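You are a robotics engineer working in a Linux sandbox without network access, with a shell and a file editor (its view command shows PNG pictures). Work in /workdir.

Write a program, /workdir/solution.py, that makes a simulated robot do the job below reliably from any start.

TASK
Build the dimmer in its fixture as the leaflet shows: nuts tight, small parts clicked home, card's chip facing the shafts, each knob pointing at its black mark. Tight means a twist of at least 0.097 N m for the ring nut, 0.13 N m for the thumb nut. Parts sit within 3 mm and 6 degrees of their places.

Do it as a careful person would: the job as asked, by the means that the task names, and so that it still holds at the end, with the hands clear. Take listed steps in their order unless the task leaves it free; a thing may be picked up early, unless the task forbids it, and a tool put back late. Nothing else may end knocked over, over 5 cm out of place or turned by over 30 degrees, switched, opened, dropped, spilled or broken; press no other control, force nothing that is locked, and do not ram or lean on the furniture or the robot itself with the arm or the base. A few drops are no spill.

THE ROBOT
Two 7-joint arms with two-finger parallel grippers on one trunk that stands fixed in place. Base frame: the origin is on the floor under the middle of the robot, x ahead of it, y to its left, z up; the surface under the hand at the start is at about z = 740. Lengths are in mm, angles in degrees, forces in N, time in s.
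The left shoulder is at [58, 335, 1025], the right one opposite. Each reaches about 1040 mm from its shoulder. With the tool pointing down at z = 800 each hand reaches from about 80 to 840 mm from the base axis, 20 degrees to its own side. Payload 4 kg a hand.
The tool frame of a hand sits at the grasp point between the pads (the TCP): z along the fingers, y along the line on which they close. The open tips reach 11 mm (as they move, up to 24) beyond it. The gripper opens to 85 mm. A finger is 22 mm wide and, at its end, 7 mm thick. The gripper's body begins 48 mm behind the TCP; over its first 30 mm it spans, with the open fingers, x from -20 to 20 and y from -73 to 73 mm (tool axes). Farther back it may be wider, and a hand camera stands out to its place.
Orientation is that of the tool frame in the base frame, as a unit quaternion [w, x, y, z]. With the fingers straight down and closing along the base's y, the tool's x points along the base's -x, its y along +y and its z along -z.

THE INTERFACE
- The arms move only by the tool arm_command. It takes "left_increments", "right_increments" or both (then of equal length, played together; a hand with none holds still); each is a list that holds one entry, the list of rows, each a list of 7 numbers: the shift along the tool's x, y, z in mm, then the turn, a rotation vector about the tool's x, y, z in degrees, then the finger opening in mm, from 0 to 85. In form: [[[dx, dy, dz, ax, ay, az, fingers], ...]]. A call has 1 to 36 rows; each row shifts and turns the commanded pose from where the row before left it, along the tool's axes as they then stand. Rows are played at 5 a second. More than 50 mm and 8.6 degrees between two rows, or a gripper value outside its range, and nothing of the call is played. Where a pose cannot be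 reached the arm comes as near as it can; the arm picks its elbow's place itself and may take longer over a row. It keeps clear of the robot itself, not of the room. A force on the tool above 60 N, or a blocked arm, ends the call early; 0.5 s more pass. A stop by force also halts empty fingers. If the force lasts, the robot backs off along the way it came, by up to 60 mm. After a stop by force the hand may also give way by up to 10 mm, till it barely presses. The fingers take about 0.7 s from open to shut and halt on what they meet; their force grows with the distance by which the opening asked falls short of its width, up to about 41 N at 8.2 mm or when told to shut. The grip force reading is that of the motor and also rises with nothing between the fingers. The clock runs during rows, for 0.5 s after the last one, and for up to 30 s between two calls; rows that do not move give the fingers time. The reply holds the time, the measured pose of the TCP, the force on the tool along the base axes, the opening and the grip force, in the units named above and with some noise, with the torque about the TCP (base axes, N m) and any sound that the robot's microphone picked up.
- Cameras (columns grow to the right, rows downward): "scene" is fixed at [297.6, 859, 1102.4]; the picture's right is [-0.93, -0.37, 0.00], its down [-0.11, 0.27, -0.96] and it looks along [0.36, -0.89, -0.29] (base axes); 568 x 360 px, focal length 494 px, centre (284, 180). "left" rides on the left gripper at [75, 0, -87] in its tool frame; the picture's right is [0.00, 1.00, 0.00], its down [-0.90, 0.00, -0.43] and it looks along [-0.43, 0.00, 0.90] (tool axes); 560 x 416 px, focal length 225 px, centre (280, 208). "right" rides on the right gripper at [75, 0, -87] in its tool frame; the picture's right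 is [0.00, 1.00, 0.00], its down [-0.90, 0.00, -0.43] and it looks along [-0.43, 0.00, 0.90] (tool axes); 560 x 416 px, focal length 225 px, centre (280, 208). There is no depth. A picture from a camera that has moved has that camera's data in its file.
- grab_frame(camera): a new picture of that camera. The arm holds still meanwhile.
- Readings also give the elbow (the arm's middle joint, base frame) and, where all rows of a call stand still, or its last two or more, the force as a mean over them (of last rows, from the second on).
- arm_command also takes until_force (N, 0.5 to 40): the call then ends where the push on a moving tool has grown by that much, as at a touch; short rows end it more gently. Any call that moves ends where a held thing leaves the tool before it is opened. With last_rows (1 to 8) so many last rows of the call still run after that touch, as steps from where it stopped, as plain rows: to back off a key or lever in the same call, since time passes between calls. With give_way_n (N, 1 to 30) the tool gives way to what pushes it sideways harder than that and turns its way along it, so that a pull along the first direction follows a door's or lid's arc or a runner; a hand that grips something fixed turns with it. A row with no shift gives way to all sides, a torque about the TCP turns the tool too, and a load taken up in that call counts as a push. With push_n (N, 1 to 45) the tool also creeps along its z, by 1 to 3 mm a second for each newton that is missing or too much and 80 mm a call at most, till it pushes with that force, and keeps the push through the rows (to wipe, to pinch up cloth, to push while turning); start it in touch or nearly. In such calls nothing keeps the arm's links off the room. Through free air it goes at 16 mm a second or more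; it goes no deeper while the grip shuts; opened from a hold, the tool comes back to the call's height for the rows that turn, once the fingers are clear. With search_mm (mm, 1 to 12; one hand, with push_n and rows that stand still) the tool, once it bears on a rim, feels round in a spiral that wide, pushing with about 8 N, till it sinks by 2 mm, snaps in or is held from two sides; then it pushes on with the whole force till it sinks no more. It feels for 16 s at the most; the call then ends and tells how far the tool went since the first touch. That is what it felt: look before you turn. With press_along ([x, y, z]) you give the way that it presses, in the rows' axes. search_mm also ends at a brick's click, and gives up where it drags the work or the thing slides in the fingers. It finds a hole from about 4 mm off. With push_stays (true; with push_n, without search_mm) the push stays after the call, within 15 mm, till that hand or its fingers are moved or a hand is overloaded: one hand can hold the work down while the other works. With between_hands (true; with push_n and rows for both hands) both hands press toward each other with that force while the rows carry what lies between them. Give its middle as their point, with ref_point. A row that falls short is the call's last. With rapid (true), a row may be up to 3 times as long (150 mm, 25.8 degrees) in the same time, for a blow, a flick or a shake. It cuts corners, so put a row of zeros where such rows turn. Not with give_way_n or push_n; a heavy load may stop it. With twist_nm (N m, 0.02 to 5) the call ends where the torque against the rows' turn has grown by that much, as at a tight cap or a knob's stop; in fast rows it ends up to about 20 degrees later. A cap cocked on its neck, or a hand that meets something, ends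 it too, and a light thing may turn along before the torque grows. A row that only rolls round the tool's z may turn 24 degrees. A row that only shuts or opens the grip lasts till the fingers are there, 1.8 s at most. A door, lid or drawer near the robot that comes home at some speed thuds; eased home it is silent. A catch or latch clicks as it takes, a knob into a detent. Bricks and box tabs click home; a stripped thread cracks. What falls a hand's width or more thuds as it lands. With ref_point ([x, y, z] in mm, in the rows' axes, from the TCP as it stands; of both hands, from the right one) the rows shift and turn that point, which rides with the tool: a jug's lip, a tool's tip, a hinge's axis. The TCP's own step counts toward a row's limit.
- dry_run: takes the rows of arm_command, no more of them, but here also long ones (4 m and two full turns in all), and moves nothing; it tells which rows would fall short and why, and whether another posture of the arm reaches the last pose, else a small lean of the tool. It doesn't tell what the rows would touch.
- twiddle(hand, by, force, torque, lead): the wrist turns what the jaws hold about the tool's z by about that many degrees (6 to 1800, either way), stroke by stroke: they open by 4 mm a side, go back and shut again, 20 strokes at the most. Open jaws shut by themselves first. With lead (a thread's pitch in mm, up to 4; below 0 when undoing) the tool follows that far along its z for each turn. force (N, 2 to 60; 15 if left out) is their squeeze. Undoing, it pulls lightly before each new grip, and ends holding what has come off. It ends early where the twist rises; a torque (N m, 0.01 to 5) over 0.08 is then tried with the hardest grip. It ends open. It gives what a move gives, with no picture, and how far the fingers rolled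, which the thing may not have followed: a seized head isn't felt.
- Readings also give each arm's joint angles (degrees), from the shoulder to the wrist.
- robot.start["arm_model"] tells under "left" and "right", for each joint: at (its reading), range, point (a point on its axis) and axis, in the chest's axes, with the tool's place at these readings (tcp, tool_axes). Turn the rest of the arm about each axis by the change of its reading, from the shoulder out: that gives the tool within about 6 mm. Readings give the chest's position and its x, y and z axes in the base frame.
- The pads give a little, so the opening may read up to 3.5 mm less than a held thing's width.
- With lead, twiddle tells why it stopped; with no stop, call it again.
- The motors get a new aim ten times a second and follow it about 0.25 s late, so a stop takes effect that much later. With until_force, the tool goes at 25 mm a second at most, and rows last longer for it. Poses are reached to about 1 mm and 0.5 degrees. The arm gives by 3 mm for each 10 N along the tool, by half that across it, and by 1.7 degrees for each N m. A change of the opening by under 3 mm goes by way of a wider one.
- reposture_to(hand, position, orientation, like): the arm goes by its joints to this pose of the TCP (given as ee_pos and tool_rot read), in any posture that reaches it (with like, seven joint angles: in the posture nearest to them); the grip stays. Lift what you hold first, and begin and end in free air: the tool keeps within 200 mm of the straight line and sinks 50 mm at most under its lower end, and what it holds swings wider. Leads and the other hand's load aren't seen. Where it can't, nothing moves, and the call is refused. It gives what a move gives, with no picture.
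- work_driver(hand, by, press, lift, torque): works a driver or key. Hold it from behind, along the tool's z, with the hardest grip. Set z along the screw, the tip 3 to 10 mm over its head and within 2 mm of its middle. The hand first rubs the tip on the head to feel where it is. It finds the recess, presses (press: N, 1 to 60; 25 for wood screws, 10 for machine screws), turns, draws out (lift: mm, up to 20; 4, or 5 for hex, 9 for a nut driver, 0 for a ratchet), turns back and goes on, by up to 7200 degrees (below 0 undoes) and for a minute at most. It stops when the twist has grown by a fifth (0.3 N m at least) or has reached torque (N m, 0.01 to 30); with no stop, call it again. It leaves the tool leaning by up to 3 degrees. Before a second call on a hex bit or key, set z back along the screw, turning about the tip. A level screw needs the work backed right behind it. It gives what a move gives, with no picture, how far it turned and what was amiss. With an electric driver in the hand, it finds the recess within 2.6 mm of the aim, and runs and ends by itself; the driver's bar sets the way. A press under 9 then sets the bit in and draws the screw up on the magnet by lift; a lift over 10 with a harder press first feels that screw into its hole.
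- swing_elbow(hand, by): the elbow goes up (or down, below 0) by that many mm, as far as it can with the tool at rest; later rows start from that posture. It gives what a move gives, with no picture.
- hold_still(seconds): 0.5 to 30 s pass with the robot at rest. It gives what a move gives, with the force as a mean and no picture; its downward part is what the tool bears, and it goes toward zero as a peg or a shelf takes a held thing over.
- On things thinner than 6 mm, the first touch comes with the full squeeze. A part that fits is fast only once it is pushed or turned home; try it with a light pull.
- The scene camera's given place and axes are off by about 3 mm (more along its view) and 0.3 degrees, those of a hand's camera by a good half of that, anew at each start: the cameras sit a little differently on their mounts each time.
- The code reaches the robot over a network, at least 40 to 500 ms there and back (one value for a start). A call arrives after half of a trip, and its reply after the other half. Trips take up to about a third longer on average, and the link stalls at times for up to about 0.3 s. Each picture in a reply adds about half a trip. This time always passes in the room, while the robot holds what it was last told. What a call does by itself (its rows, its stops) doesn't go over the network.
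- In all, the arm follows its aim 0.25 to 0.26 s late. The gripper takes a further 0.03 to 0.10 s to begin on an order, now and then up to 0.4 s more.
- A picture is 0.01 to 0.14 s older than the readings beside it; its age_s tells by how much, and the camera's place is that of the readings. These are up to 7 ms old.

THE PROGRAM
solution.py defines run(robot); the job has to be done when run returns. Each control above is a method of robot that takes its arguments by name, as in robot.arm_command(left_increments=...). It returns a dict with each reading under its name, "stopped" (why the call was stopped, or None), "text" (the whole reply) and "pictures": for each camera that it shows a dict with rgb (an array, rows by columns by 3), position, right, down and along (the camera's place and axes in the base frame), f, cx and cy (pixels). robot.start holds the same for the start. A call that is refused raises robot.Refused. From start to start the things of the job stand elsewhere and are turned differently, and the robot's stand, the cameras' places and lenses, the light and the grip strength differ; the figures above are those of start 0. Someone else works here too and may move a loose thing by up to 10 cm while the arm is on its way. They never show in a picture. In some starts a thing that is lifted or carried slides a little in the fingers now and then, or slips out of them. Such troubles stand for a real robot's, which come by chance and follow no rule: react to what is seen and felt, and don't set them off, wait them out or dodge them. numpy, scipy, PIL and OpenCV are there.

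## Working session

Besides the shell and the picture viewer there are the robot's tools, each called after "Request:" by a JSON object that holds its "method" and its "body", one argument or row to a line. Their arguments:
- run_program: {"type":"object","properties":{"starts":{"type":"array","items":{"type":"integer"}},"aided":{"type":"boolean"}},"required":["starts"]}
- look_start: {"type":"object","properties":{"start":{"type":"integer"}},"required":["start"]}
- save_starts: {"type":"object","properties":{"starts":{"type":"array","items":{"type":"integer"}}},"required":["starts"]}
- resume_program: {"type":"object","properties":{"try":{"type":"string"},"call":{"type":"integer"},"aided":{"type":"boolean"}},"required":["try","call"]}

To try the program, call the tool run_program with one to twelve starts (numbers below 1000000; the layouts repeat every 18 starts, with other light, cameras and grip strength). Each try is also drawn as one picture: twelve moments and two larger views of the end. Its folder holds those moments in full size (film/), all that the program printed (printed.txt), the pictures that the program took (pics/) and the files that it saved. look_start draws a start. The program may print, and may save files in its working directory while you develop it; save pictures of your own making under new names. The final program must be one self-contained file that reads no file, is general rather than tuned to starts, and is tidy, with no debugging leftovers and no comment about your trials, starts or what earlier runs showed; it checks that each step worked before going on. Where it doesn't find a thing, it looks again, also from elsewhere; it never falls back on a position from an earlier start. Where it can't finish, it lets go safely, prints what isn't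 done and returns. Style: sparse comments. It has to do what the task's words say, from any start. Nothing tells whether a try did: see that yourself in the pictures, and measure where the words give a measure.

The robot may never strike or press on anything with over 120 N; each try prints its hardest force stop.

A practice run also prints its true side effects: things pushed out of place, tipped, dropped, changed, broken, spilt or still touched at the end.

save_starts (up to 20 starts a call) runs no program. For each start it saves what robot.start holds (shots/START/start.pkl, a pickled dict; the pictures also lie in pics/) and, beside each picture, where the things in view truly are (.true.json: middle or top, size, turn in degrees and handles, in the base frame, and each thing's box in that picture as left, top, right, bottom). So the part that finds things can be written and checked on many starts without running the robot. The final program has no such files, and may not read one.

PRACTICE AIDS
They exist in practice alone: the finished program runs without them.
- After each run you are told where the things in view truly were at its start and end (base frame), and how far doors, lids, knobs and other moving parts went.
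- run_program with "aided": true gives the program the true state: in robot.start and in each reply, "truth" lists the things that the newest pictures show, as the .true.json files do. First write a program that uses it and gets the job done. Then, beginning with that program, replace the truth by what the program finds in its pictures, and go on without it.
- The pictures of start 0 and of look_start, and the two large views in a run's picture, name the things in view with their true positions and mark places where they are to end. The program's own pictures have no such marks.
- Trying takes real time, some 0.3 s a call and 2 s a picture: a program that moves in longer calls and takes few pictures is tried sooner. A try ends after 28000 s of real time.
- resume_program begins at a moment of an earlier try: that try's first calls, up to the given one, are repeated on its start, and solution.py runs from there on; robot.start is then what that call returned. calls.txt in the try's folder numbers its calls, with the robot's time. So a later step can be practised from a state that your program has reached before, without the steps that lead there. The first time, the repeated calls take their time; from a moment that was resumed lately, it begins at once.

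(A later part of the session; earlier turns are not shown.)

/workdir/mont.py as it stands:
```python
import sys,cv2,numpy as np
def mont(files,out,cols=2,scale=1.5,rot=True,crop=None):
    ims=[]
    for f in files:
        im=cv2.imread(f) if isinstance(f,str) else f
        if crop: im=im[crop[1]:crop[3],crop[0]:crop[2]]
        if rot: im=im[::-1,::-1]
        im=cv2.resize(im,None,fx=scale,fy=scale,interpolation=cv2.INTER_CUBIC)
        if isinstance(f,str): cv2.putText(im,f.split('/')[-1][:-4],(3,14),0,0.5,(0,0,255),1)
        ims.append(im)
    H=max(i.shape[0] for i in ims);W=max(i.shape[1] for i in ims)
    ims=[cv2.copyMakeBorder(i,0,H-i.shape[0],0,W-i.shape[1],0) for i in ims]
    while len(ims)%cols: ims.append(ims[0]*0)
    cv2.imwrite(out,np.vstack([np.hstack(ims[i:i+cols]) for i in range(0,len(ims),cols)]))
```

Request:
{"method": "run_program", "body": {
  "starts": [1002,1003,1004,1005,1006,1007,1008,1009,1010,1011,1012,1013]
}}

```text
start 1002: the program ran to its end; ended at 2275 s after 586 calls; force stops 0; side effects: none; picture: runs/033_start1002/film.png
truly, at the start (base frame, mm): dimmer board middle [742.0, 259.0, 764.0], turned -90.0 degrees; dimmer cover middle [725.0, -58.0, 755.0], turned -105.0 degrees; blue relay middle [466.0, -266.0, 749.0], turned -36.0 degrees; red driver card middle [614.0, -185.0, 753.0], turned -90.0 degrees; ceramic fuse middle [614.0, -275.0, 755.0], turned -90.0 degrees; ring nut middle [594.0, 382.0, 744.0], turned -144.0 degrees; red knob middle [656.0, 254.0, 749.0], turned 162.0 degrees; red lamp lens middle [519.0, -282.0, 749.0], turned 134.0 degrees; ring nut middle [597.0, 274.0, 744.0], turned -61.0 degrees; yellow knob middle [731.0, 398.0, 749.0], turned 144.0 degrees; yellow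 lamp lens middle [673.0, -232.0, 749.0], turned -4.0 degrees; ring nut middle [568.0, 325.0, 744.0], turned -76.0 degrees; green knob middle [751.0, 117.0, 749.0], turned -156.0 degrees; green lamp lens middle [516.0, 121.0, 749.0], turned 127.0 degrees; ring nut middle [445.0, 123.0, 744.0], turned 101.0 degrees; blue knob middle [641.0, 338.0, 749.0], turned -132.0 degrees
truly, at the end (base frame, mm): dimmer cover middle [590.0, 40.0, 769.0], turned -90.0 degrees; red knob middle [580.0, 100.0, 804.0], turned -90.0 degrees; red lamp lens middle [608.0, 100.0, 787.0], turned 135.0 degrees; ring nut middle [580.0, 60.0, 789.0], turned -71.0 degrees; yellow knob middle [580.0, 60.0, 804.0], turned -90.0 degrees; yellow lamp lens middle [608.0, 60.0, 787.0], turned -3.0 degrees; green knob middle [580.0, 20.0, 804.0], turned -90.0 degrees; green lamp lens middle [608.0, 20.0, 787.0], turned 128.0 degrees; ring nut middle [580.0, 100.0, 789.0], turned 90.0 degrees; blue knob middle [579.0, -20.0, 804.0], turned -90.0 degrees; blue lamp lens middle [608.0, -20.0, 787.0], turned 9.0 degrees; thumb nut middle [590.0, -60.0, 790.0], turned 131.0 degrees; thumb nut middle [590.0, 140.0, 790.0], turned -165.0 degrees; lead box middle [515.0, -475.0, 760.0], turned -2.0 degrees; blue lid middle [605.0, 585.0, 757.0], turned -90.0 degrees; potentiometer box middle [505.0, -570.0, 765.0], turned 3.0 degrees
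ring nut of the blue channel: the ring nut slipped in the fingers or out of them
yellow knob: the yellow knob slipped in the fingers or out of them

start 1003: the program ran to its end; ended at 2192 s after 446 calls; force stops 0; side effects: none; picture: runs/033_start1003/film.png
truly, at the start (base frame, mm): dimmer board middle [825.0, 303.0, 764.0], turned 75.0 degrees; dimmer cover middle [647.0, 79.0, 755.0], turned 99.0 degrees; blue relay middle [454.0, -256.0, 749.0], turned 120.0 degrees; red driver card middle [564.0, -185.0, 753.0], turned -90.0 degrees; ceramic fuse middle [565.0, -275.0, 755.0], turned -90.0 degrees; ring nut middle [616.0, 349.0, 744.0], turned -126.0 degrees; red knob middle [639.0, 276.0, 749.0], turned -175.0 degrees; red lamp lens middle [515.0, -252.0, 753.0], turned 116.0 degrees; ring nut middle [563.0, 286.0, 744.0], turned 127.0 degrees; yellow knob middle [679.0, 330.0, 749.0], turned 166.0 degrees; yellow lamp lens middle [419.0, -350.0, 749.0], turned -61.0 degrees; ring nut middle [462.0, 203.0, 744.0], turned 70.0 degrees; green knob middle [621.0, 224.0, 749.0], turned 91.0 degrees; green lamp lens middle [449.0, -78.0, 749.0], turned -12.0 degrees; ring nut middle [404.0, 72.0, 744.0], turned 65.0 degrees; blue knob middle [435.0, 311.0, 749.0], turned 10.0 degrees
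truly, at the end (base frame, mm): dimmer cover middle [541.0, 41.0, 769.0], turned -90.0 degrees; ring nut middle [530.0, -20.0, 789.0], turned -142.0 degrees; red knob middle [531.0, 100.0, 804.0], turned -91.0 degrees; red lamp lens middle [558.0, 101.0, 787.0], turned 117.0 degrees; yellow knob middle [530.0, 60.0, 804.0], turned -90.0 degrees; yellow lamp lens middle [558.0, 61.0, 787.0], turned -61.0 degrees; ring nut middle [531.0, 100.0, 789.0], turned 54.0 degrees; green knob middle [530.0, 20.0, 804.0], turned -90.0 degrees; green lamp lens middle [559.0, 21.0, 787.0], turned -13.0 degrees; ring nut middle [530.0, 60.0, 789.0], turned 49.0 degrees; blue knob middle [530.0, -20.0, 804.0], turned -90.0 degrees; blue lamp lens middle [559.0, -19.0, 787.0], turned 11.0 degrees; thumb nut middle [540.0, -60.0, 790.0], turned 153.0 degrees; thumb nut middle [540.0, 140.0, 790.0], turned -147.0 degrees; lead box middle [465.0, -475.0, 760.0], turned -2.0 degrees; blue lid middle [555.0, 585.0, 757.0], turned -90.0 degrees

start 1004: the program ran to its end; ended at 1061 s after 258 calls; force stops 0; side effects: none; picture: runs/033_start1004/film.png
truly, at the start (base frame, mm): dimmer board middle [824.0, 348.0, 764.0], turned 170.0 degrees; dimmer cover middle [744.0, 88.0, 755.0], turned 103.0 degrees; blue relay middle [569.0, -181.0, 749.0], turned 141.0 degrees; red driver card middle [664.0, -185.0, 753.0], turned -90.0 degrees; ceramic fuse middle [664.0, -275.0, 755.0], turned -90.0 degrees; ring nut middle [576.0, 304.0, 744.0], turned -173.0 degrees; red knob middle [772.0, 258.0, 749.0], turned -95.0 degrees; red lamp lens middle [489.0, 4.0, 749.0], turned 147.0 degrees; ring nut middle [538.0, 333.0, 744.0], turned -100.0 degrees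; yellow knob middle [736.0, 427.0, 749.0], turned 73.0 degrees; yellow lamp lens middle [775.0, -97.0, 749.0], turned -116.0 degrees; ring nut middle [543.0, 187.0, 744.0], turned -44.0 degrees; green knob middle [670.0, 277.0, 749.0], turned 25.0 degrees; green lamp lens middle [625.0, -303.0, 753.0], turned 119.0 degrees; ring nut middle [608.0, 228.0, 744.0], turned -105.0 degrees; blue knob middle [679.0, 327.0, 749.0], turned -89.0 degrees
truly, at the end (base frame, mm): dimmer board middle [639.0, 41.0, 784.0], turned -90.0 degrees; dimmer cover middle [744.0, 88.0, 755.0], turned 103.0 degrees; blue relay middle [653.0, 81.0, 771.0], turned 90.0 degrees; red driver card middle [687.0, -188.0, 745.0], turned -60.0 degrees; ceramic fuse middle [664.0, -275.0, 755.0], turned -90.0 degrees; ring nut middle [576.0, 304.0, 744.0], turned -173.0 degrees; red knob middle [772.0, 258.0, 749.0], turned -95.0 degrees; red lamp lens middle [489.0, 4.0, 749.0], turned 147.0 degrees; ring nut middle [538.0, 333.0, 744.0], turned -100.0 degrees; yellow knob middle [736.0, 427.0, 749.0], turned 73.0 degrees; yellow lamp lens middle [775.0, -97.0, 749.0], turned -116.0 degrees; ring nut middle [543.0, 187.0, 744.0], turned -44.0 degrees; green knob middle [670.0, 277.0, 749.0], turned 25.0 degrees; green lamp lens middle [625.0, -303.0, 753.0], turned 119.0 degrees; ring nut middle [608.0, 228.0, 744.0], turned -105.0 degrees; blue knob middle [679.0, 327.0, 749.0], turned -89.0 degrees
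card: the card slipped in the fingers or out of them
card: the card is out of reach
card: no card was found
card: the card is out of reach
card: no card was found
card: the card is out of reach
card: no card was found
card: the card is out of reach
gave up on the card; not done: card, fuse, cover, left thumb nut, right thumb nut, ring nut of the red channel, ring nut of the yellow channel, ring nut of the green channel, ring nut of the blue channel, red lens, yellow lens, green lens, blue lens, red knob, yellow knob, green knob, blue knob

start 1005: the program ran to its end; ended at 2045 s after 489 calls; force stops 0; side effects: none; picture: runs/033_start1005/film.png
truly, at the start (base frame, mm): dimmer board middle [750.0, 64.0, 764.0], turned 67.0 degrees; dimmer cover middle [726.0, -211.0, 755.0], turned 113.0 degrees; blue relay middle [445.0, -128.0, 749.0], turned -39.0 degrees; red driver card middle [614.0, -335.0, 753.0], turned -90.0 degrees; ceramic fuse middle [614.0, -425.0, 755.0], turned -90.0 degrees; ring nut middle [589.0, 249.0, 744.0], turned -53.0 degrees; red knob middle [588.0, 115.0, 749.0], turned -88.0 degrees; red lamp lens middle [433.0, -193.0, 749.0], turned -100.0 degrees; ring nut middle [658.0, 194.0, 744.0], turned -43.0 degrees; yellow knob middle [544.0, 178.0, 749.0], turned 141.0 degrees; yellow lamp lens middle [468.0, -90.0, 749.0], turned 151.0 degrees; ring nut middle [511.0, 87.0, 744.0], turned 43.0 degrees; green knob middle [588.0, 60.0, 749.0], turned -35.0 degrees; green lamp lens middle [432.0, -431.0, 749.0], turned 105.0 degrees; ring nut middle [420.0, 89.0, 744.0], turned 114.0 degrees; blue knob middle [596.0, 180.0, 749.0], turned -127.0 degrees
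truly, at the end (base frame, mm): dimmer board middle [590.0, -110.0, 785.0], turned -90.0 degrees; dimmer cover middle [591.0, -110.0, 769.0], turned -90.0 degrees; ring nut middle [580.0, -170.0, 789.0], turned -68.0 degrees; red knob middle [580.0, -50.0, 804.0], turned -89.0 degrees; yellow knob middle [580.0, -90.0, 804.0], turned -90.0 degrees; green knob middle [580.0, -130.0, 804.0], turned -90.0 degrees; green lamp lens middle [609.0, -130.0, 787.0], turned 108.0 degrees; blue knob middle [580.0, -170.0, 804.0], turned -90.0 degrees; blue lamp lens middle [609.0, -170.0, 787.0], turned -102.0 degrees; thumb nut middle [590.0, -210.0, 790.0], turned -26.0 degrees; lead box middle [515.0, -625.0, 760.0], turned -2.0 degrees; blue lid middle [605.0, 435.0, 757.0], turned -90.0 degrees; potentiometer box middle [505.0, -720.0, 765.0], turned 3.0 degrees; nut box middle [665.0, -630.0, 756.0], turned 4.0 degrees; knob box middle [660.0, -720.0, 762.0], turned -5.0 degrees; brown carton left bottom flap middle [510.0, -885.0, 748.0], turned to 0.0 degrees (shut 90.0, open 0.0)
truly, parts that move: brown carton left bottom flap turns from 90 (shut) to 0 (open) degrees: 0 at the start, 0 to 0 on the way, 0 at the end

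start 1006: the program ran to its end; ended at 2063 s after 475 calls; force stops 0; side effects: none; picture: runs/033_start1006/film.png
truly, at the start (base frame, mm): dimmer board middle [721.0, 233.0, 764.0], turned -104.0 degrees; dimmer cover middle [727.0, -64.0, 755.0], turned -92.0 degrees; blue relay middle [722.0, -247.0, 749.0], turned 88.0 degrees; red driver card middle [614.0, -285.0, 753.0], turned -90.0 degrees; ceramic fuse middle [615.0, -375.0, 755.0], turned -90.0 degrees; ring nut middle [457.0, 308.0, 744.0], turned 177.0 degrees; red knob middle [631.0, 145.0, 749.0], turned 165.0 degrees; red lamp lens middle [456.0, -276.0, 749.0], turned -93.0 degrees; ring nut middle [602.0, 275.0, 744.0], turned 48.0 degrees; yellow knob middle [559.0, 265.0, 749.0], turned -1.0 degrees; yellow lamp lens middle [764.0, -232.0, 749.0], turned -16.0 degrees; ring nut middle [430.0, 122.0, 744.0], turned 71.0 degrees; green knob middle [585.0, 149.0, 749.0], turned 12.0 degrees; green lamp lens middle [538.0, -469.0, 749.0], turned 16.0 degrees; ring nut middle [499.0, 42.0, 744.0], turned 0.0 degrees; blue knob middle [583.0, 196.0, 749.0], turned -95.0 degrees
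truly, at the end (base frame, mm): dimmer cover middle [590.0, -59.0, 769.0], turned -90.0 degrees; red knob middle [580.0, 0.0, 804.0], turned -90.0 degrees; red lamp lens middle [608.0, 1.0, 787.0], turned -107.0 degrees; ring nut middle [580.0, -80.0, 789.0], turned 35.0 degrees; yellow knob middle [580.0, -40.0, 804.0], turned -91.0 degrees; yellow lamp lens middle [608.0, -39.0, 787.0], turned -29.0 degrees; ring nut middle [580.0, -40.0, 789.0], turned 52.0 degrees; green knob middle [580.0, -80.0, 804.0], turned -90.0 degrees; green lamp lens middle [608.0, -79.0, 787.0], turned 16.0 degrees; blue knob middle [580.0, -120.0, 804.0], turned -91.0 degrees; blue lamp lens middle [608.0, -119.0, 787.0], turned 90.0 degrees; thumb nut middle [590.0, 40.0, 790.0], turned 29.0 degrees; thumb nut middle [590.0, -160.0, 790.0], turned 129.0 degrees; lead box middle [515.0, -575.0, 760.0], turned -2.0 degrees; blue lid middle [605.0, 485.0, 757.0], turned -90.0 degrees; potentiometer box middle [505.0, -670.0, 765.0], turned 3.0 degrees

start 1007: the program ran to its end; ended at 2318 s after 535 calls; force stops 0; side effects: none; picture: runs/033_start1007/film.png
truly, at the start (base frame, mm): dimmer board middle [519.0, 44.0, 764.0], turned -80.0 degrees; dimmer cover middle [732.0, 90.0, 755.0], turned 87.0 degrees; blue relay middle [498.0, -79.0, 749.0], turned 27.0 degrees; red driver card middle [664.0, -185.0, 753.0], turned -90.0 degrees; ceramic fuse middle [664.0, -275.0, 755.0], turned -90.0 degrees; ring nut middle [583.0, 401.0, 744.0], turned 74.0 degrees; red knob middle [686.0, 304.0, 749.0], turned -63.0 degrees; red lamp lens middle [820.0, -159.0, 749.0], turned 24.0 degrees; ring nut middle [595.0, 315.0, 744.0], turned 136.0 degrees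; yellow knob middle [758.0, 390.0, 749.0], turned -76.0 degrees; yellow lamp lens middle [817.0, -275.0, 749.0], turned 29.0 degrees; ring nut middle [512.0, 258.0, 744.0], turned -117.0 degrees; green knob middle [712.0, 241.0, 749.0], turned 130.0 degrees; green lamp lens middle [829.0, 11.0, 749.0], turned 115.0 degrees; ring nut middle [536.0, 166.0, 744.0], turned -105.0 degrees; blue knob middle [562.0, 363.0, 749.0], turned 18.0 degrees
truly, at the end (base frame, mm): dimmer cover middle [639.0, 40.0, 769.0], turned -90.0 degrees; red knob middle [630.0, 100.0, 804.0], turned -91.0 degrees; red lamp lens middle [657.0, 100.0, 787.0], turned 24.0 degrees; yellow knob middle [630.0, 60.0, 804.0], turned -90.0 degrees; yellow lamp lens middle [657.0, 60.0, 787.0], turned 29.0 degrees; ring nut middle [630.0, 60.0, 789.0], turned -119.0 degrees; green knob middle [630.0, 20.0, 804.0], turned -90.0 degrees; green lamp lens middle [657.0, 20.0, 787.0], turned 115.0 degrees; ring nut middle [630.0, 100.0, 789.0], turned -118.0 degrees; blue knob middle [629.0, -20.0, 804.0], turned -89.0 degrees; blue lamp lens middle [657.0, -20.0, 787.0], turned 69.0 degrees; thumb nut middle [640.0, 140.0, 790.0], turned -112.0 degrees; thumb nut middle [640.0, -60.0, 790.0], turned 16.0 degrees; lead box middle [565.0, -475.0, 760.0], turned -2.0 degrees; blue lid middle [655.0, 585.0, 757.0], turned -90.0 degrees; potentiometer box middle [555.0, -570.0, 765.0], turned 3.0 degrees
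ring nut of the yellow channel: the ring nut slipped in the fingers or out of them
green knob: the green knob points another way than it did

start 1008: the program ran to its end; ended at 988 s after 318 calls; force stops 0; side effects: none; picture: runs/033_start1008/film.png
truly, at the start (base frame, mm): dimmer board middle [781.0, 231.0, 764.0], turned 49.0 degrees; dimmer cover middle [766.0, -4.0, 755.0], turned 91.0 degrees; blue relay middle [829.0, -111.0, 749.0], turned 87.0 degrees; red driver card middle [664.0, -235.0, 753.0], turned -90.0 degrees; ceramic fuse middle [664.0, -325.0, 755.0], turned -90.0 degrees; ring nut middle [669.0, 379.0, 744.0], turned -116.0 degrees; red knob middle [565.0, 186.0, 749.0], turned -22.0 degrees; red lamp lens middle [605.0, -415.0, 749.0], turned -179.0 degrees; ring nut middle [525.0, 273.0, 744.0], turned -61.0 degrees; yellow knob middle [848.0, 357.0, 749.0], turned 140.0 degrees; yellow lamp lens middle [535.0, 22.0, 749.0], turned -60.0 degrees; ring nut middle [510.0, 131.0, 744.0], turned -62.0 degrees; green knob middle [666.0, 192.0, 749.0], turned 24.0 degrees; green lamp lens middle [631.0, 128.0, 755.0], turned 157.0 degrees; ring nut middle [509.0, 62.0, 744.0], turned -36.0 degrees; blue knob middle [610.0, 200.0, 749.0], turned 20.0 degrees
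truly, at the end (base frame, mm): dimmer board middle [640.0, -10.0, 784.0], turned -90.0 degrees; dimmer cover middle [766.0, -4.0, 755.0], turned 91.0 degrees; blue relay middle [653.0, 30.0, 771.0], turned 90.0 degrees; red driver card middle [652.0, -10.0, 771.0], turned -90.0 degrees; ceramic fuse middle [657.0, -51.0, 767.0], turned -115.0 degrees; ring nut middle [669.0, 379.0, 744.0], turned -116.0 degrees; red knob middle [565.0, 186.0, 749.0], turned -22.0 degrees; red lamp lens middle [605.0, -415.0, 749.0], turned -179.0 degrees; ring nut middle [525.0, 273.0, 744.0], turned -61.0 degrees; yellow knob middle [848.0, 357.0, 749.0], turned 140.0 degrees; ring nut middle [510.0, 131.0, 744.0], turned -62.0 degrees; green knob middle [666.0, 192.0, 749.0], turned 24.0 degrees; green lamp lens middle [631.0, 128.0, 755.0], turned 157.0 degrees; blue knob middle [610.0, 200.0, 749.0], turned 20.0 degrees; blue lamp lens middle [487.0, -304.0, 749.0], turned 173.0 degrees; thumb nut middle [589.0, 311.0, 746.0], turned 163.0 degrees
fuse: the fuse is not in its place
fuse: the fuse is out of reach
fuse: no fuse was found
fuse: the fuse is out of reach
fuse: no fuse was found
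fuse: the fuse is out of reach
fuse: no fuse was found
fuse: the fuse is out of reach
gave up on the fuse; not done: fuse, cover, left thumb nut, right thumb nut, ring nut of the red channel, ring nut of the yellow channel, ring nut of the green channel, ring nut of the blue channel, red lens, yellow lens, green lens, blue lens, red knob, yellow knob, green knob, blue knob

start 1009: the program ran to its end; ended at 1987 s after 455 calls; force stops 0; side effects: none; picture: runs/033_start1009/film.png
truly, at the start (base frame, mm): dimmer board middle [786.0, 139.0, 764.0], turned 6.0 degrees; dimmer cover middle [784.0, -100.0, 755.0], turned 54.0 degrees; blue relay middle [801.0, -315.0, 749.0], turned -5.0 degrees; red driver card middle [664.0, -235.0, 753.0], turned -90.0 degrees; ring nut middle [634.0, 344.0, 744.0], turned 133.0 degrees; red knob middle [747.0, 209.0, 749.0], turned -99.0 degrees; red lamp lens middle [531.0, -22.0, 749.0], turned 157.0 degrees; ring nut middle [486.0, 202.0, 744.0], turned -97.0 degrees; yellow knob middle [604.0, 303.0, 749.0], turned -22.0 degrees; yellow lamp lens middle [519.0, 40.0, 749.0], turned -8.0 degrees; ring nut middle [627.0, 239.0, 744.0], turned -142.0 degrees; green knob middle [676.0, 218.0, 749.0], turned 32.0 degrees; green lamp lens middle [488.0, 59.0, 749.0], turned 145.0 degrees; ring nut middle [597.0, 194.0, 744.0], turned -171.0 degrees; blue knob middle [671.0, 290.0, 749.0], turned -105.0 degrees; blue lamp lens middle [512.0, -218.0, 749.0], turned 86.0 degrees
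truly, at the end (base frame, mm): dimmer cover middle [640.0, -10.0, 769.0], turned -90.0 degrees; ring nut middle [630.0, -70.0, 789.0], turned 119.0 degrees; red knob middle [631.0, 50.0, 804.0], turned -90.0 degrees; red lamp lens middle [658.0, 50.0, 787.0], turned 157.0 degrees; ring nut middle [630.0, -30.0, 789.0], turned -109.0 degrees; yellow knob middle [630.0, 10.0, 804.0], turned -90.0 degrees; yellow lamp lens middle [658.0, 10.0, 787.0], turned -5.0 degrees; ring nut middle [630.0, 10.0, 789.0], turned -153.0 degrees; green knob middle [630.0, -30.0, 804.0], turned -90.0 degrees; green lamp lens middle [658.0, -30.0, 787.0], turned 144.0 degrees; ring nut middle [631.0, 50.0, 789.0], turned 176.0 degrees; blue knob middle [630.0, -70.0, 804.0], turned -90.0 degrees; blue lamp lens middle [658.0, -70.0, 787.0], turned 90.0 degrees; thumb nut middle [640.0, 90.0, 790.0], turned 107.0 degrees; thumb nut middle [640.0, -110.0, 790.0], turned -56.0 degrees; lead box middle [565.0, -525.0, 760.0], turned -2.0 degrees

start 1010: the program ran to its end; ended at 2048 s after 473 calls; force stops 0; side effects: none; picture: runs/033_start1010/film.png
truly, at the start (base frame, mm): dimmer board middle [721.0, 240.0, 764.0], turned -69.0 degrees; dimmer cover middle [770.0, -68.0, 755.0], turned -72.0 degrees; blue relay middle [469.0, 78.0, 749.0], turned 60.0 degrees; red driver card middle [664.0, -285.0, 753.0], turned -90.0 degrees; ring nut middle [556.0, 279.0, 744.0], turned -37.0 degrees; red knob middle [521.0, 168.0, 749.0], turned 63.0 degrees; red lamp lens middle [879.0, -299.0, 749.0], turned 102.0 degrees; ring nut middle [584.0, 119.0, 744.0], turned -164.0 degrees; yellow knob middle [614.0, 311.0, 749.0], turned 148.0 degrees;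 yellow lamp lens middle [775.0, -314.0, 749.0], turned -156.0 degrees; ring nut middle [550.0, 113.0, 744.0], turned -87.0 degrees; green knob middle [726.0, 87.0, 749.0], turned 167.0 degrees; green lamp lens middle [520.0, -142.0, 749.0], turned -105.0 degrees; ring nut middle [507.0, 103.0, 744.0], turned -82.0 degrees; blue knob middle [575.0, 199.0, 749.0], turned -164.0 degrees; blue lamp lens middle [718.0, -251.0, 749.0], turned -1.0 degrees
truly, at the end (base frame, mm): dimmer board middle [640.0, -60.0, 785.0], turned -90.0 degrees; dimmer cover middle [639.0, -61.0, 769.0], turned -90.0 degrees; ring nut middle [629.0, -120.0, 789.0], turned -50.0 degrees; red lamp lens middle [657.0, -1.0, 787.0], turned 102.0 degrees; yellow knob middle [630.0, -40.0, 804.0], turned -90.0 degrees; yellow lamp lens middle [657.0, -41.0, 787.0], turned -156.0 degrees; ring nut middle [630.0, -40.0, 789.0], turned -97.0 degrees; green knob middle [629.0, -80.0, 804.0], turned -90.0 degrees; green lamp lens middle [657.0, -81.0, 787.0], turned -105.0 degrees; blue knob middle [629.0, -120.0, 804.0], turned -90.0 degrees; blue lamp lens middle [658.0, -121.0, 787.0], turned -1.0 degrees; thumb nut middle [640.0, -160.0, 790.0], turned 105.0 degrees; thumb nut middle [640.0, 40.0, 790.0], turned 62.0 degrees; lead box middle [565.0, -575.0, 760.0], turned -2.0 degrees; blue lid middle [655.0, 485.0, 757.0], turned -90.0 degrees; potentiometer box middle [555.0, -670.0, 765.0], turned 3.0 degrees

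start 1011: the program ran to its end; ended at 2330 s after 501 calls; force stops 0; side effects: none; picture: runs/033_start1011/film.png
truly, at the start (base frame, mm): dimmer board middle [879.0, 247.0, 764.0], turned -35.0 degrees; dimmer cover middle [898.0, -93.0, 755.0], turned -73.0 degrees; blue relay middle [647.0, -53.0, 749.0], turned 161.0 degrees; red driver card middle [764.0, -235.0, 753.0], turned -90.0 degrees; ceramic fuse middle [764.0, -325.0, 755.0], turned -90.0 degrees; ring nut middle [726.0, 282.0, 744.0], turned 6.0 degrees; red knob middle [671.0, 180.0, 749.0], turned 99.0 degrees; red lamp lens middle [598.0, -399.0, 749.0], turned 0.0 degrees; ring nut middle [710.0, 344.0, 744.0], turned -112.0 degrees; yellow knob middle [784.0, 346.0, 749.0], turned -24.0 degrees; yellow lamp lens middle [578.0, -343.0, 749.0], turned -117.0 degrees; ring nut middle [682.0, 231.0, 744.0], turned -88.0 degrees; green knob middle [666.0, 4.0, 749.0], turned 134.0 degrees; green lamp lens middle [634.0, 76.0, 749.0], turned 168.0 degrees; ring nut middle [584.0, 109.0, 744.0], turned -89.0 degrees; blue knob middle [643.0, 268.0, 749.0], turned -96.0 degrees
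truly, at the end (base frame, mm): dimmer board middle [740.0, -10.0, 785.0], turned -90.0 degrees; dimmer cover middle [740.0, -10.0, 769.0], turned -90.0 degrees; ring nut middle [730.0, -30.0, 789.0], turned -10.0 degrees; red knob middle [730.0, 50.0, 804.0], turned -91.0 degrees; red lamp lens middle [759.0, 49.0, 787.0], turned -15.0 degrees; ring nut middle [730.0, -70.0, 789.0], turned -132.0 degrees; yellow knob middle [730.0, 10.0, 804.0], turned -90.0 degrees; yellow lamp lens middle [758.0, 9.0, 787.0], turned -117.0 degrees; ring nut middle [730.0, 10.0, 789.0], turned -96.0 degrees; green knob middle [730.0, -30.0, 804.0], turned -91.0 degrees; green lamp lens middle [758.0, -31.0, 787.0], turned 167.0 degrees; ring nut middle [730.0, 50.0, 789.0], turned -85.0 degrees; blue knob middle [730.0, -70.0, 804.0], turned -90.0 degrees; blue lamp lens middle [758.0, -71.0, 787.0], turned 101.0 degrees; thumb nut middle [740.0, -110.0, 790.0], turned 77.0 degrees; thumb nut middle [740.0, 90.0, 790.0], turned 25.0 degrees
ring nut of the green channel: the ring nut slipped in the fingers or out of them

start 1012: the program ran to its end; ended at 2157 s after 537 calls; force stops 0; side effects: none; picture: runs/033_start1012/film.png
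truly, at the start (base frame, mm): dimmer board middle [850.0, 329.0, 764.0], turned -124.0 degrees; dimmer cover middle [803.0, -160.0, 755.0], turned -80.0 degrees; blue relay middle [583.0, -134.0, 749.0], turned 86.0 degrees; red driver card middle [714.0, -235.0, 753.0], turned -90.0 degrees; ring nut middle [562.0, 273.0, 744.0], turned 34.0 degrees; red knob middle [812.0, 160.0, 749.0], turned -128.0 degrees; red lamp lens middle [621.0, -189.0, 749.0], turned -50.0 degrees; ring nut middle [557.0, 222.0, 744.0], turned 101.0 degrees; yellow knob middle [690.0, 339.0, 749.0], turned -156.0 degrees; yellow lamp lens middle [605.0, 25.0, 749.0], turned 74.0 degrees; ring nut middle [529.0, 114.0, 744.0], turned 22.0 degrees; green knob middle [736.0, 185.0, 749.0], turned 19.0 degrees; green lamp lens middle [582.0, -50.0, 749.0], turned -16.0 degrees; ring nut middle [689.0, 222.0, 744.0], turned -75.0 degrees; blue knob middle [714.0, 265.0, 749.0], turned -108.0 degrees; blue lamp lens middle [560.0, -210.0, 749.0], turned -13.0 degrees
truly, at the end (base frame, mm): dimmer board middle [690.0, -10.0, 785.0], turned -90.0 degrees; dimmer cover middle [690.0, -10.0, 769.0], turned -90.0 degrees; ring nut middle [680.0, -70.0, 789.0], turned 20.0 degrees; red knob middle [681.0, 50.0, 804.0], turned -90.0 degrees; red lamp lens middle [708.0, 50.0, 787.0], turned -50.0 degrees; ring nut middle [680.0, 10.0, 789.0], turned 87.0 degrees; yellow knob middle [680.0, 10.0, 804.0], turned -90.0 degrees; yellow lamp lens middle [708.0, 10.0, 787.0], turned 73.0 degrees; ring nut middle [681.0, 50.0, 789.0], turned 3.0 degrees; green knob middle [680.0, -30.0, 804.0], turned -90.0 degrees; green lamp lens middle [708.0, -30.0, 787.0], turned -17.0 degrees; ring nut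 middle [680.0, -30.0, 789.0], turned -123.0 degrees; blue knob middle [680.0, -70.0, 804.0], turned -91.0 degrees; blue lamp lens middle [708.0, -70.0, 787.0], turned -13.0 degrees; thumb nut middle [690.0, 90.0, 790.0], turned -126.0 degrees; thumb nut middle [690.0, -110.0, 790.0], turned 133.0 degrees
ring nut of the yellow channel: the fingers closed to 0.0 mm on the ring nut

start 1013: the program ran to its end; ended at 2662 s after 624 calls; force stops 0; side effects: none; picture: runs/033_start1013/film.png
truly, at the start (base frame, mm): dimmer board middle [832.0, 239.0, 764.0], turned 86.0 degrees; dimmer cover middle [825.0, 18.0, 755.0], turned -122.0 degrees; blue relay middle [560.0, -76.0, 749.0], turned 85.0 degrees; red driver card middle [714.0, -235.0, 753.0], turned -90.0 degrees; ceramic fuse middle [714.0, -325.0, 755.0], turned -90.0 degrees; ring nut middle [569.0, 338.0, 744.0], turned -82.0 degrees; red knob middle [724.0, 232.0, 749.0], turned -160.0 degrees; red lamp lens middle [610.0, -47.0, 749.0], turned 84.0 degrees; ring nut middle [635.0, 335.0, 744.0], turned 156.0 degrees; yellow knob middle [687.0, 335.0, 749.0], turned -168.0 degrees; yellow lamp lens middle [874.0, -147.0, 749.0], turned -44.0 degrees; ring nut middle [521.0, 109.0, 744.0], turned -157.0 degrees; green knob middle [587.0, 94.0, 749.0], turned 135.0 degrees; green lamp lens middle [626.0, 74.0, 749.0], turned -8.0 degrees; ring nut middle [588.0, 41.0, 744.0], turned 46.0 degrees; blue knob middle [627.0, 182.0, 749.0], turned -86.0 degrees
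truly, at the end (base frame, mm): dimmer board middle [690.0, -11.0, 785.0], turned -90.0 degrees; dimmer cover middle [689.0, -11.0, 769.0], turned -90.0 degrees; ring nut middle [680.0, -70.0, 789.0], turned -97.0 degrees; red knob middle [680.0, 50.0, 804.0], turned -89.0 degrees; red lamp lens middle [707.0, 49.0, 787.0], turned 85.0 degrees; ring nut middle [680.0, -30.0, 789.0], turned 145.0 degrees; yellow knob middle [680.0, 10.0, 804.0], turned -91.0 degrees; yellow lamp lens middle [707.0, 9.0, 787.0], turned -44.0 degrees; ring nut middle [680.0, 10.0, 789.0], turned -168.0 degrees; green knob middle [680.0, -30.0, 804.0], turned -90.0 degrees; green lamp lens middle [707.0, -31.0, 787.0], turned -9.0 degrees; ring nut middle [680.0, 50.0, 789.0], turned 31.0 degrees; blue knob middle [680.0, -70.0, 804.0], turned -89.0 degrees; blue lamp lens middle [707.0, -71.0, 787.0], turned -84.0 degrees; thumb nut middle [690.0, -111.0, 790.0], turned -79.0 degrees; thumb nut middle [690.0, 89.0, 790.0], turned -125.0 degrees
card: the card slipped in the fingers or out of them
card: the card slipped in the fingers or out of them
red knob: the red knob points another way than it did
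```

```bash
cd /workdir && cat up.py lib.py | head -120; ls runs/033_start1004 runs/033_start1004/pics | head -40; cat runs/033_start1008/calls.txt | head -20
```

```text
"""views from an unaided run's pics folder"""
from rp import *
import json
def pic(f):
    p=json.load(open(f[:-4]+'.json')); p['rgb']=cv2.imread(f)[...,::-1].copy(); return p
def uview(f,w=85,errors=None):
    d,n=os.path.split(f); p0=pic(d+'/000_'+n.split('_')[1]); w=None if 'scene' in f else w
    e=Eye(p0,camera_pose(p0)@inv(MOUNT),w and 85); e.errors=np.zeros(7) if errors is None else errors
    v=View(e,pic(f),w); v.file=f; return v
def files(run): return sorted(glob.glob(f'/workdir/runs/{run}/pics/*.png'),key=lambda f:(int(f.split('/')[-1].split('_')[0]),f))
"""dev: loads src into one namespace + drawing"""
import glob,pickle,os,sys,time
for _f in sorted(glob.glob('/workdir/src/[a-y]*.py')): exec(compile(open(_f).read(),_f,'exec'))
from mont import mont
np.set_printoptions(precision=2,suppress=True,linewidth=160)
def draw(view,items,size=420,pad=12,box=None,others=(),plain=False):
    V=[view.visible(s,T,others) for s,T in items]
    u=np.vstack([v[1] for v in V]); n=np.vstack([v[2] for v in V])
    if box is None:
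        uu=u if len(u) else np.vstack([view.project(apply(T,s.points)) for s,T in items])
        lo=uu.min(0)-pad; hi=uu.max(0)+pad
    else: lo,hi=np.array(box[:2],float),np.array(box[2:],float)
    s=size/max(hi-lo); W,H=((hi-lo)*s).astype(int)
    im=cv2.warpAffine(np.ascontiguousarray(view.rgb[...,::-1]),np.array([[s,0,-lo[0]*s],[0,s,-lo[1]*s]]),(int(W),int(H)),flags=cv2.INTER_CUBIC)
    if not plain:
      for a,b in zip((u-lo)*s,n[:,::-1]*(1,-1)): cv2.line(im,tuple(((a-1.5*b)*8).astype(int)),tuple(((a+1.5*b)*8).astype(int)),(255,0,255),1,cv2.LINE_AA,3)
    return im
def label(im,t):
    im=np.ascontiguousarray(im); cv2.putText(im,str(t),(3,13),0,.45,(0,0,0),3); cv2.putText(im,str(t),(3,13),0,.45,(255,255,255),1); return im
def show(ims,cols=4,out='v/a.png'): mont(ims,'/workdir/'+out,cols=cols,scale=1,rot=False)
def six(T): return np.concatenate([T[:3,3],rotvec(T)])
runs/033_start1004:
calls.txt
film
film.png
pics
printed.txt
solution.py

runs/033_start1004/pics:
000_left.json
000_left.png
000_right.json
000_right.png
000_scene.json
000_scene.png
006_left.json
006_left.png
009_left.json
009_left.png
012_left.json
012_left.png
014_left.json
014_left.png
020_right.json
020_right.png
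022_right.json
022_right.png
025_right.json
025_right.png
027_right.json
027_right.png
031_left.json
031_left.png
032_right.json
032_right.png
035_left.json
035_left.png
036_right.json
036_right.png
040_left.json
1 7.0 s arm_command
2 11.3 s arm_command
3 11.4 s grab_frame
4 13.8 s arm_command
5 13.9 s grab_frame
6 17.9 s arm_command
7 17.9 s grab_frame
8 21.9 s arm_command
9 22.0 s grab_frame
10 32.6 s arm_command
11 39.4 s arm_command
12 39.4 s grab_frame
13 41.9 s arm_command
14 41.9 s grab_frame
15 45.9 s arm_command
16 46.0 s grab_frame
17 50.0 s arm_command
18 50.0 s grab_frame
19 63.0 s arm_command
20 63.0 s grab_frame
```

```bash
cd /workdir && cat src/d_plan.py
```

```text
# ---------------------------------------------------------------- parts and grips

@dataclasses.dataclass(eq=False)
class Grip:
    """The tool's pose in a part's frame, and the part's width there; in a makeshift grip the part may turn."""
    tool: np.ndarray
    width: float
    cost: float
    makeshift: bool = False


def grips(places, width, bite, floor, yaws, lean=40, cost=0.0):
    """Grips whose finger tips reach down to bite at the part's axis, and nowhere under floor."""
    found = []
    for (x, y), yaw, pitch in itertools.product(places, yaws, range(-lean, lean + 1, 5)):
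        R = rot(Z * yaw) @ FLIP @ rot(Y * pitch)
        along = np.clip((bite + 1 - floor) / (abs(R[2, 0]) + 1e-6), 5, 11)
        tip = np.array([x, y, max(bite, floor + along * abs(R[2, 0]))]) + (11 - along) * np.sign(R[2, 0]) * R[:, 0]
        found.append(Grip(pose(tip - tip_depth(width) * R[:, 2], R), width, cost + abs(pitch) / 5))
    return found


def clearance(P, others, enough=8.0):
    """The least distance from the points to these things, up to enough."""
    least = enough
    for shape, T in others:
        Q = apply(inv(T), P)
        Q = Q[((Q > shape.bounds[0] - enough) & (Q < shape.bounds[1] + enough)).all(1)]
        if len(Q):
            least = min(least, shape.distance(Q).min())
    return least


def room(shape, T, others, enough=8.0):
    """The least distance between a shape and these things, up to enough."""
    near = [(other, U) for other, U in others
            if np.linalg.norm(T[:2, 3] - U[:2, 3]) < other.radius + shape.radius + enough]
    if not near:
        return enough
    theirs = np.vstack([apply(U, other.skin) for other, U in near])
    return min(clearance(apply(T, shape.skin), near, enough), clearance(theirs, [(shape, T)], enough))


@dataclasses.dataclass(eq=False)
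class Kind:
    """A sort of part. It looks the same after a turn by period (0 if round); face is the piece that shows its colours.

    falls lists the ways in which it can lie, as (tilt, turn about its own axis); stub is how much of its lower end
    a hand may hold while the other hand takes it. marks tell one side from another: points and their colours,
    which for bare metal are none.
    """
    name: str
    shape: Shape
    colours: tuple
    period: int = 0
    grips: list = ()
    falls: tuple = ()
    stub: float = 0.0
    face: Shape = None
    bore: float = 0.0
    marks: tuple = ()

    @property
    def large(self):
        return self.shape.radius > 50

    def rests(self):
        """Its poses on a floor, upright first."""
        found = []
        for tilt, turn in ((0, 0), *self.falls):
            R = rot(Y * tilt) @ rot(Z * turn)
            P = self.shape.skin @ R.T
            found.append(pose((-(P[:, 0].min() + P[:, 0].max()) / 2 * (tilt > 0), 0, -P[:, 2].min()), R))
        return found

    def at_rest(self, T, floor):
        """The part as it comes to lie when it is let go in the pose T."""
        fall = int(np.argmax([rest[2, :3] @ T[2, :3] for rest in self.rests]))
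        ground = T @ inv(self.rests[fall])
        return Thing(self, flat(*ground[:2, 3], floor, heading(ground[:3, 0])) @ self.rests[fall], fall=fall)


@dataclasses.dataclass(eq=False)
class Thing:
    """A part as it was seen. It is askew if it rests on no floor; seer is the arm that saw it from all sides."""
    kind: Kind
    pose: np.ndarray
    score: float = 1.0
    fall: int = 0
    askew: bool = False
    seer: Arm = None

    def __iter__(self):
        return iter((self.kind.shape, self.pose))

    @property
    def at(self):
        return self.pose[:3, 3]

    @property
    def centre(self):
        return apply(self.pose, np.mean(self.kind.shape.bounds, 0))

    @property
    def skin(self):
        return apply(self.pose, self.kind.shape.skin)

    @property
    def rest(self):
        return self.kind.rests[self.fall]

    @property
    def ground(self):
        """The level frame on the floor under it."""
        return self.pose @ inv(self.rest)

    @property
    def lies(self):
        return self.rest[2, 2] < 0.5

    @property
    def inverted(self):
        return self.rest[2, 2] < -0.5

    def turn_over(self):
        """Swaps the ends of a part that stands or lies on its side."""
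        self.fall = self.fall if self.lies else 1 + self.kind.falls.index(OVER)
        self.pose = self.pose @ pose(Z * self.kind.shape.bounds[1][2], rot(X * 180))


ROUND, AXIS = range(0, 360, 15), [(0, 0)]
SIDE, OVER = (90, 0), (180, 0)
fixture_kind = Kind("fixture", FIXTURE, ("orange",), 180)
tray_kind = Kind("tray", TRAY, ("pale",), 360)
board_kind = Kind("board", BOARD, ("green",), 360, [
    grip for y in CHANNELS.values() for yaw in ROUND if abs(wrap(2 * yaw)) >= 90
    for grip in grips([(SHAFT_X, y)], 16.5, 13.5, 13.5, [yaw], cost=abs(y) / 10 + 2 - abs(wrap(2 * yaw)) / 90)])
cover_kind = Kind("cover", COVER, ("pale",), 360, [
    grip for y in range(-40, 41, 20) for grip in grips([(0, y)], 58, 8, 4, (90, 270), cost=abs(y) / 3)])
relay_kind = Kind("relay", RELAY, ("blue",), 180, [
    grip for x, width, yaw, cost in ((0, 19, 0, 0), (-5, 19, 0, 2.5), (5, 19, 0, 2.5), (0, 15, 90, 2))
    for up in (0, 2) for grip in grips([(x, 0)], width, 10.5 + up, 9.5 + up, (yaw, yaw + 180), cost=cost + up)],
    (SIDE, (90, 90), OVER), 7, marks=((lattice((-5, 5), (-7, 7), [1]), ()),))
card_kind = Kind("card", CARD, ("red",), 360, [
    grip for bite in (11, 13) for grip in grips([(-1, 0)], 3.6, bite, bite - 1, (90, 270), cost=bite - 11)],
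    (SIDE, (90, 180)), 7, marks=((lattice((-0.9, 0.9), range(-9, 10, 2), [3]), ("yellow", "orange")),
                                 (lattice([-2.9], range(-4, 5, 2), (12, 14)), ("dark", "pale", "other")),
                                 (lattice([0.9], range(-4, 5, 2), (12, 14)), ("red",))))
fuse_kind = Kind("fuse", FUSE, ("pale", "other"), 180, [
    grip for x in (0, -5, 5) for grip in grips([(x, 0)], 32, -2.2, -3.2, (0, 180), 40 - 6 * abs(x), abs(x) / 2)],
    face=Shape().box(0, 0, 2.2, 12, -2.2, 2.2))
thumb_kind = Kind("thumb nut", THUMB_NUT, ("yellow", "orange"), 0, grips(AXIS, 17.6, 4.5, 1, ROUND),
                  ((47, 0), SIDE, OVER), bore=2.6)
ring_kind = Kind("ring nut", RING_NUT, ("pale", "dark"), 0, grips(AXIS, 14.6, 2, 1, ROUND), (SIDE, OVER),
                 face=Shape().cylinder(0, 0, 7.3, 8.8, 9), bore=3.7)
lens_kinds = {colour: Kind(colour + " lens", LENS, (colour,), 0, grips(AXIS, 12, 7.4, 6.8, ROUND, 35), (SIDE, OVER),
                           4.5, DOME) for colour in CHANNELS}
knob_kinds = {colour: Kind(colour + " knob", KNOB, (colour,), 0, grips(AXIS, 20.4, 6, 1.5, ROUND), (SIDE, OVER))
              for colour in CHANNELS}
NUTS = (thumb_kind, ring_kind)
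SMALL = [relay_kind, *NUTS, *lens_kinds.values(), *knob_kinds.values()]
SPARE, RELEASE = 9.0, 4.5


def on_floor(thing, choices):
    return [Grip(inv(thing.rest) @ grip.tool, grip.width, grip.cost) for grip in choices]


def makeshift_grips(thing, table, others):
    """Level grips from any side on a fallen part, with the finger tips as low as the things around it allow."""
    found, rounding = [], 0 if thing.kind in (card_kind, relay_kind) else 1.5
    for yaw, x in lattice(range(0, 180, 15), range(-12, 13, 3)):
        frame = flat(*thing.centre[:2], table, heading(thing.ground[:3, 0]) + yaw)
        P = apply(inv(frame), thing.skin)
        covered = min(P[:, 0].max(), x + 11) - max(P[:, 0].min(), x - 11)
        if covered < 4:
            continue
        P = P[abs(P[:, 0] - x) < 12]
        y, width = (P[:, 1].min() + P[:, 1].max()) / 2, np.ptp(P[:, 1])
        soles = lattice(np.arange(-12.5, 13, 2.5), np.outer((-1, 1), width / 2 + np.arange(1, 14, 3)).ravel(), [0])
        low = max(np.floor(P[:, 2].min()) - 2, 0) + 1
        while clearance(apply(frame, soles + (x, y, low)), others) < 0.5:
            low += 1
        bite = min(P[side * (P[:, 1] - y) > width / 2 - 1, 2].max() for side in (-1, 1)) - low - rounding
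        skew = abs(wrap(4 * yaw)) / (20 if thing.kind is fuse_kind else 40)
        if bite > 0:
            found.append((10 / (0.5 + bite) + skew + abs(x) / 3 + 20 / covered, frame, (x, y), width, low))
    return [Grip(inv(thing.pose) @ frame @ grip.tool, width, grip.cost, True)
            for cost, frame, place, width, low in sorted(found, key=lambda choice: choice[0])[:25]
            for grip in grips([place], width, low, low, (0, 180), cost=cost)]


def rough_grips(thing, table, others):
    """For moving a part to a better place."""
    kind = thing.kind
    if thing.lies or thing.askew or kind is fuse_kind:
        return makeshift_grips(thing, table, others)
    if kind.shape is LENS:
        return grips(AXIS, 12, 4, 1, ROUND, 45)
    if kind is relay_kind:
        return grips(AXIS, 19, 6, 2, (0, 180), 45) + grips(AXIS, 15, 6, 2, (90, 270), 45)
    if kind is not cover_kind:
        return kind.grips
    found = []
    for y, roll in itertools.product(range(-100, 101, 25), (0, -3, 3, -6, 6, -10, 10, -15, 15)):
        for grip in grips([(0, y)], 58, 3, 2, (90, 270), 65, abs(y) / 10 + abs(roll) * 1.3):
            tip = apply(grip.tool, Z * tip_depth(58))
            rolled = pose(tip + Z * abs(roll) * 0.68, rot(Y * roll)) @ pose(-tip) @ grip.tool
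            found.append(Grip(rolled, grip.width, grip.cost))
    return found


def stub_grips(thing):
    """Grips on the lower end of a part on its side, which leave its top free for the other hand."""
    kind, rest = thing.kind, thing.rest
    width = np.ptp(apply(rest, kind.shape.skin[kind.shape.skin[:, 2] <= kind.stub])[:, 1])
    return on_floor(thing, grips([apply(rest, Z * (kind.stub - 11))[:2]], width, 1, 1, (0, 180), 0))


def corner_grips(thing):
    """Leaning grips with a corner of the finger tips, from which the hand can swing over to the other side."""
    width = np.ptp(apply(thing.rest, thing.kind.shape.skin)[:, 1])
    leaning = [grip for grip in grips(AXIS, width, 3, 1, (0, 180), 35) if between(grip.tool[:3, 2], -Z) > 22]
    return on_floor(thing, leaning)


def high_grips(kind, hold):
    """Grips that stay above the stub in the other hand; those that shut the same way as that hand come first."""
    found = []
    for grip in kind.grips:
        if kind is card_kind or grip.cost == 0:
            low = apply(grip.tool, gripper(round(grip.width)).boxes[0, :3] + CORNERS * (11, 0, 19))[:, 2].min()
            across = 1 - abs(grip.tool[:3, 1] @ hold.tool[:3, 1])
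            tool = shifted(grip.tool, Z * max(kind.stub + 2.4 - low, 0))
            found.append(Grip(tool, grip.width, grip.cost + 3 * across))
    return found


def posture_cost(arm, tool, opening, others):
    """How awkward it is to work at this pose, and to come down to it."""
    inward, hand = -arm.side * (tool[1, 3] - arm.fixture[1, 3]), gripper(round(opening))
    if inward > 220 or not arm.reaches(tool) or apply(tool, hand.skin)[:, 2].min() < arm.fixture[2, 3] - 1.5:
        return np.inf
    gap = room(hand, tool, others, 5.0)
    return ((5 - gap) ** 2 / 2 + 30 * (gap < 0.3) + max(inward, 0) / 100 + max(arm.stretch(tool) - 715, 0) / 10
            + (max(abs(arm.wrist_angles(tool)[1]) - 100, 0) / 30) ** 2)


@dataclasses.dataclass
class Plan:
    """Who grips a part how, and where it goes; then is the other hand's share."""
    cost: float = 60.0
    arm: Arm = None
    grip: Grip = None
    goal: np.ndarray = None
    then: "Plan" = None


def choose(arms, choices, T, goals, here, there):
    """The cheapest plan for taking a part from T to one of the goals."""
    best, known = Plan(), {}
    for grip, arm in itertools.product(sorted(choices, key=lambda grip: grip.cost), arms):
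        if grip.cost >= best.cost:
            break
        cost = grip.cost + posture_cost(arm, shifted(T @ grip.tool, Z * 4 * grip.makeshift), grip.width + SPARE, here)
        if cost < best.cost:
            yaw = arm.split(T @ grip.tool)[1]
            for goal, tool in zip(goals, np.array(goals) @ grip.tool):
                key = arm, (tool.round(1) + 0).tobytes()
                if key not in known:
                    known[key] = posture_cost(arm, tool, grip.width + RELEASE, there), arm.split(tool)[1]
                total = cost + known[key][0] + abs(known[key][1] - yaw) / 200
                if total < best.cost:
                    best = Plan(total, arm, grip, goal)
    return best
```

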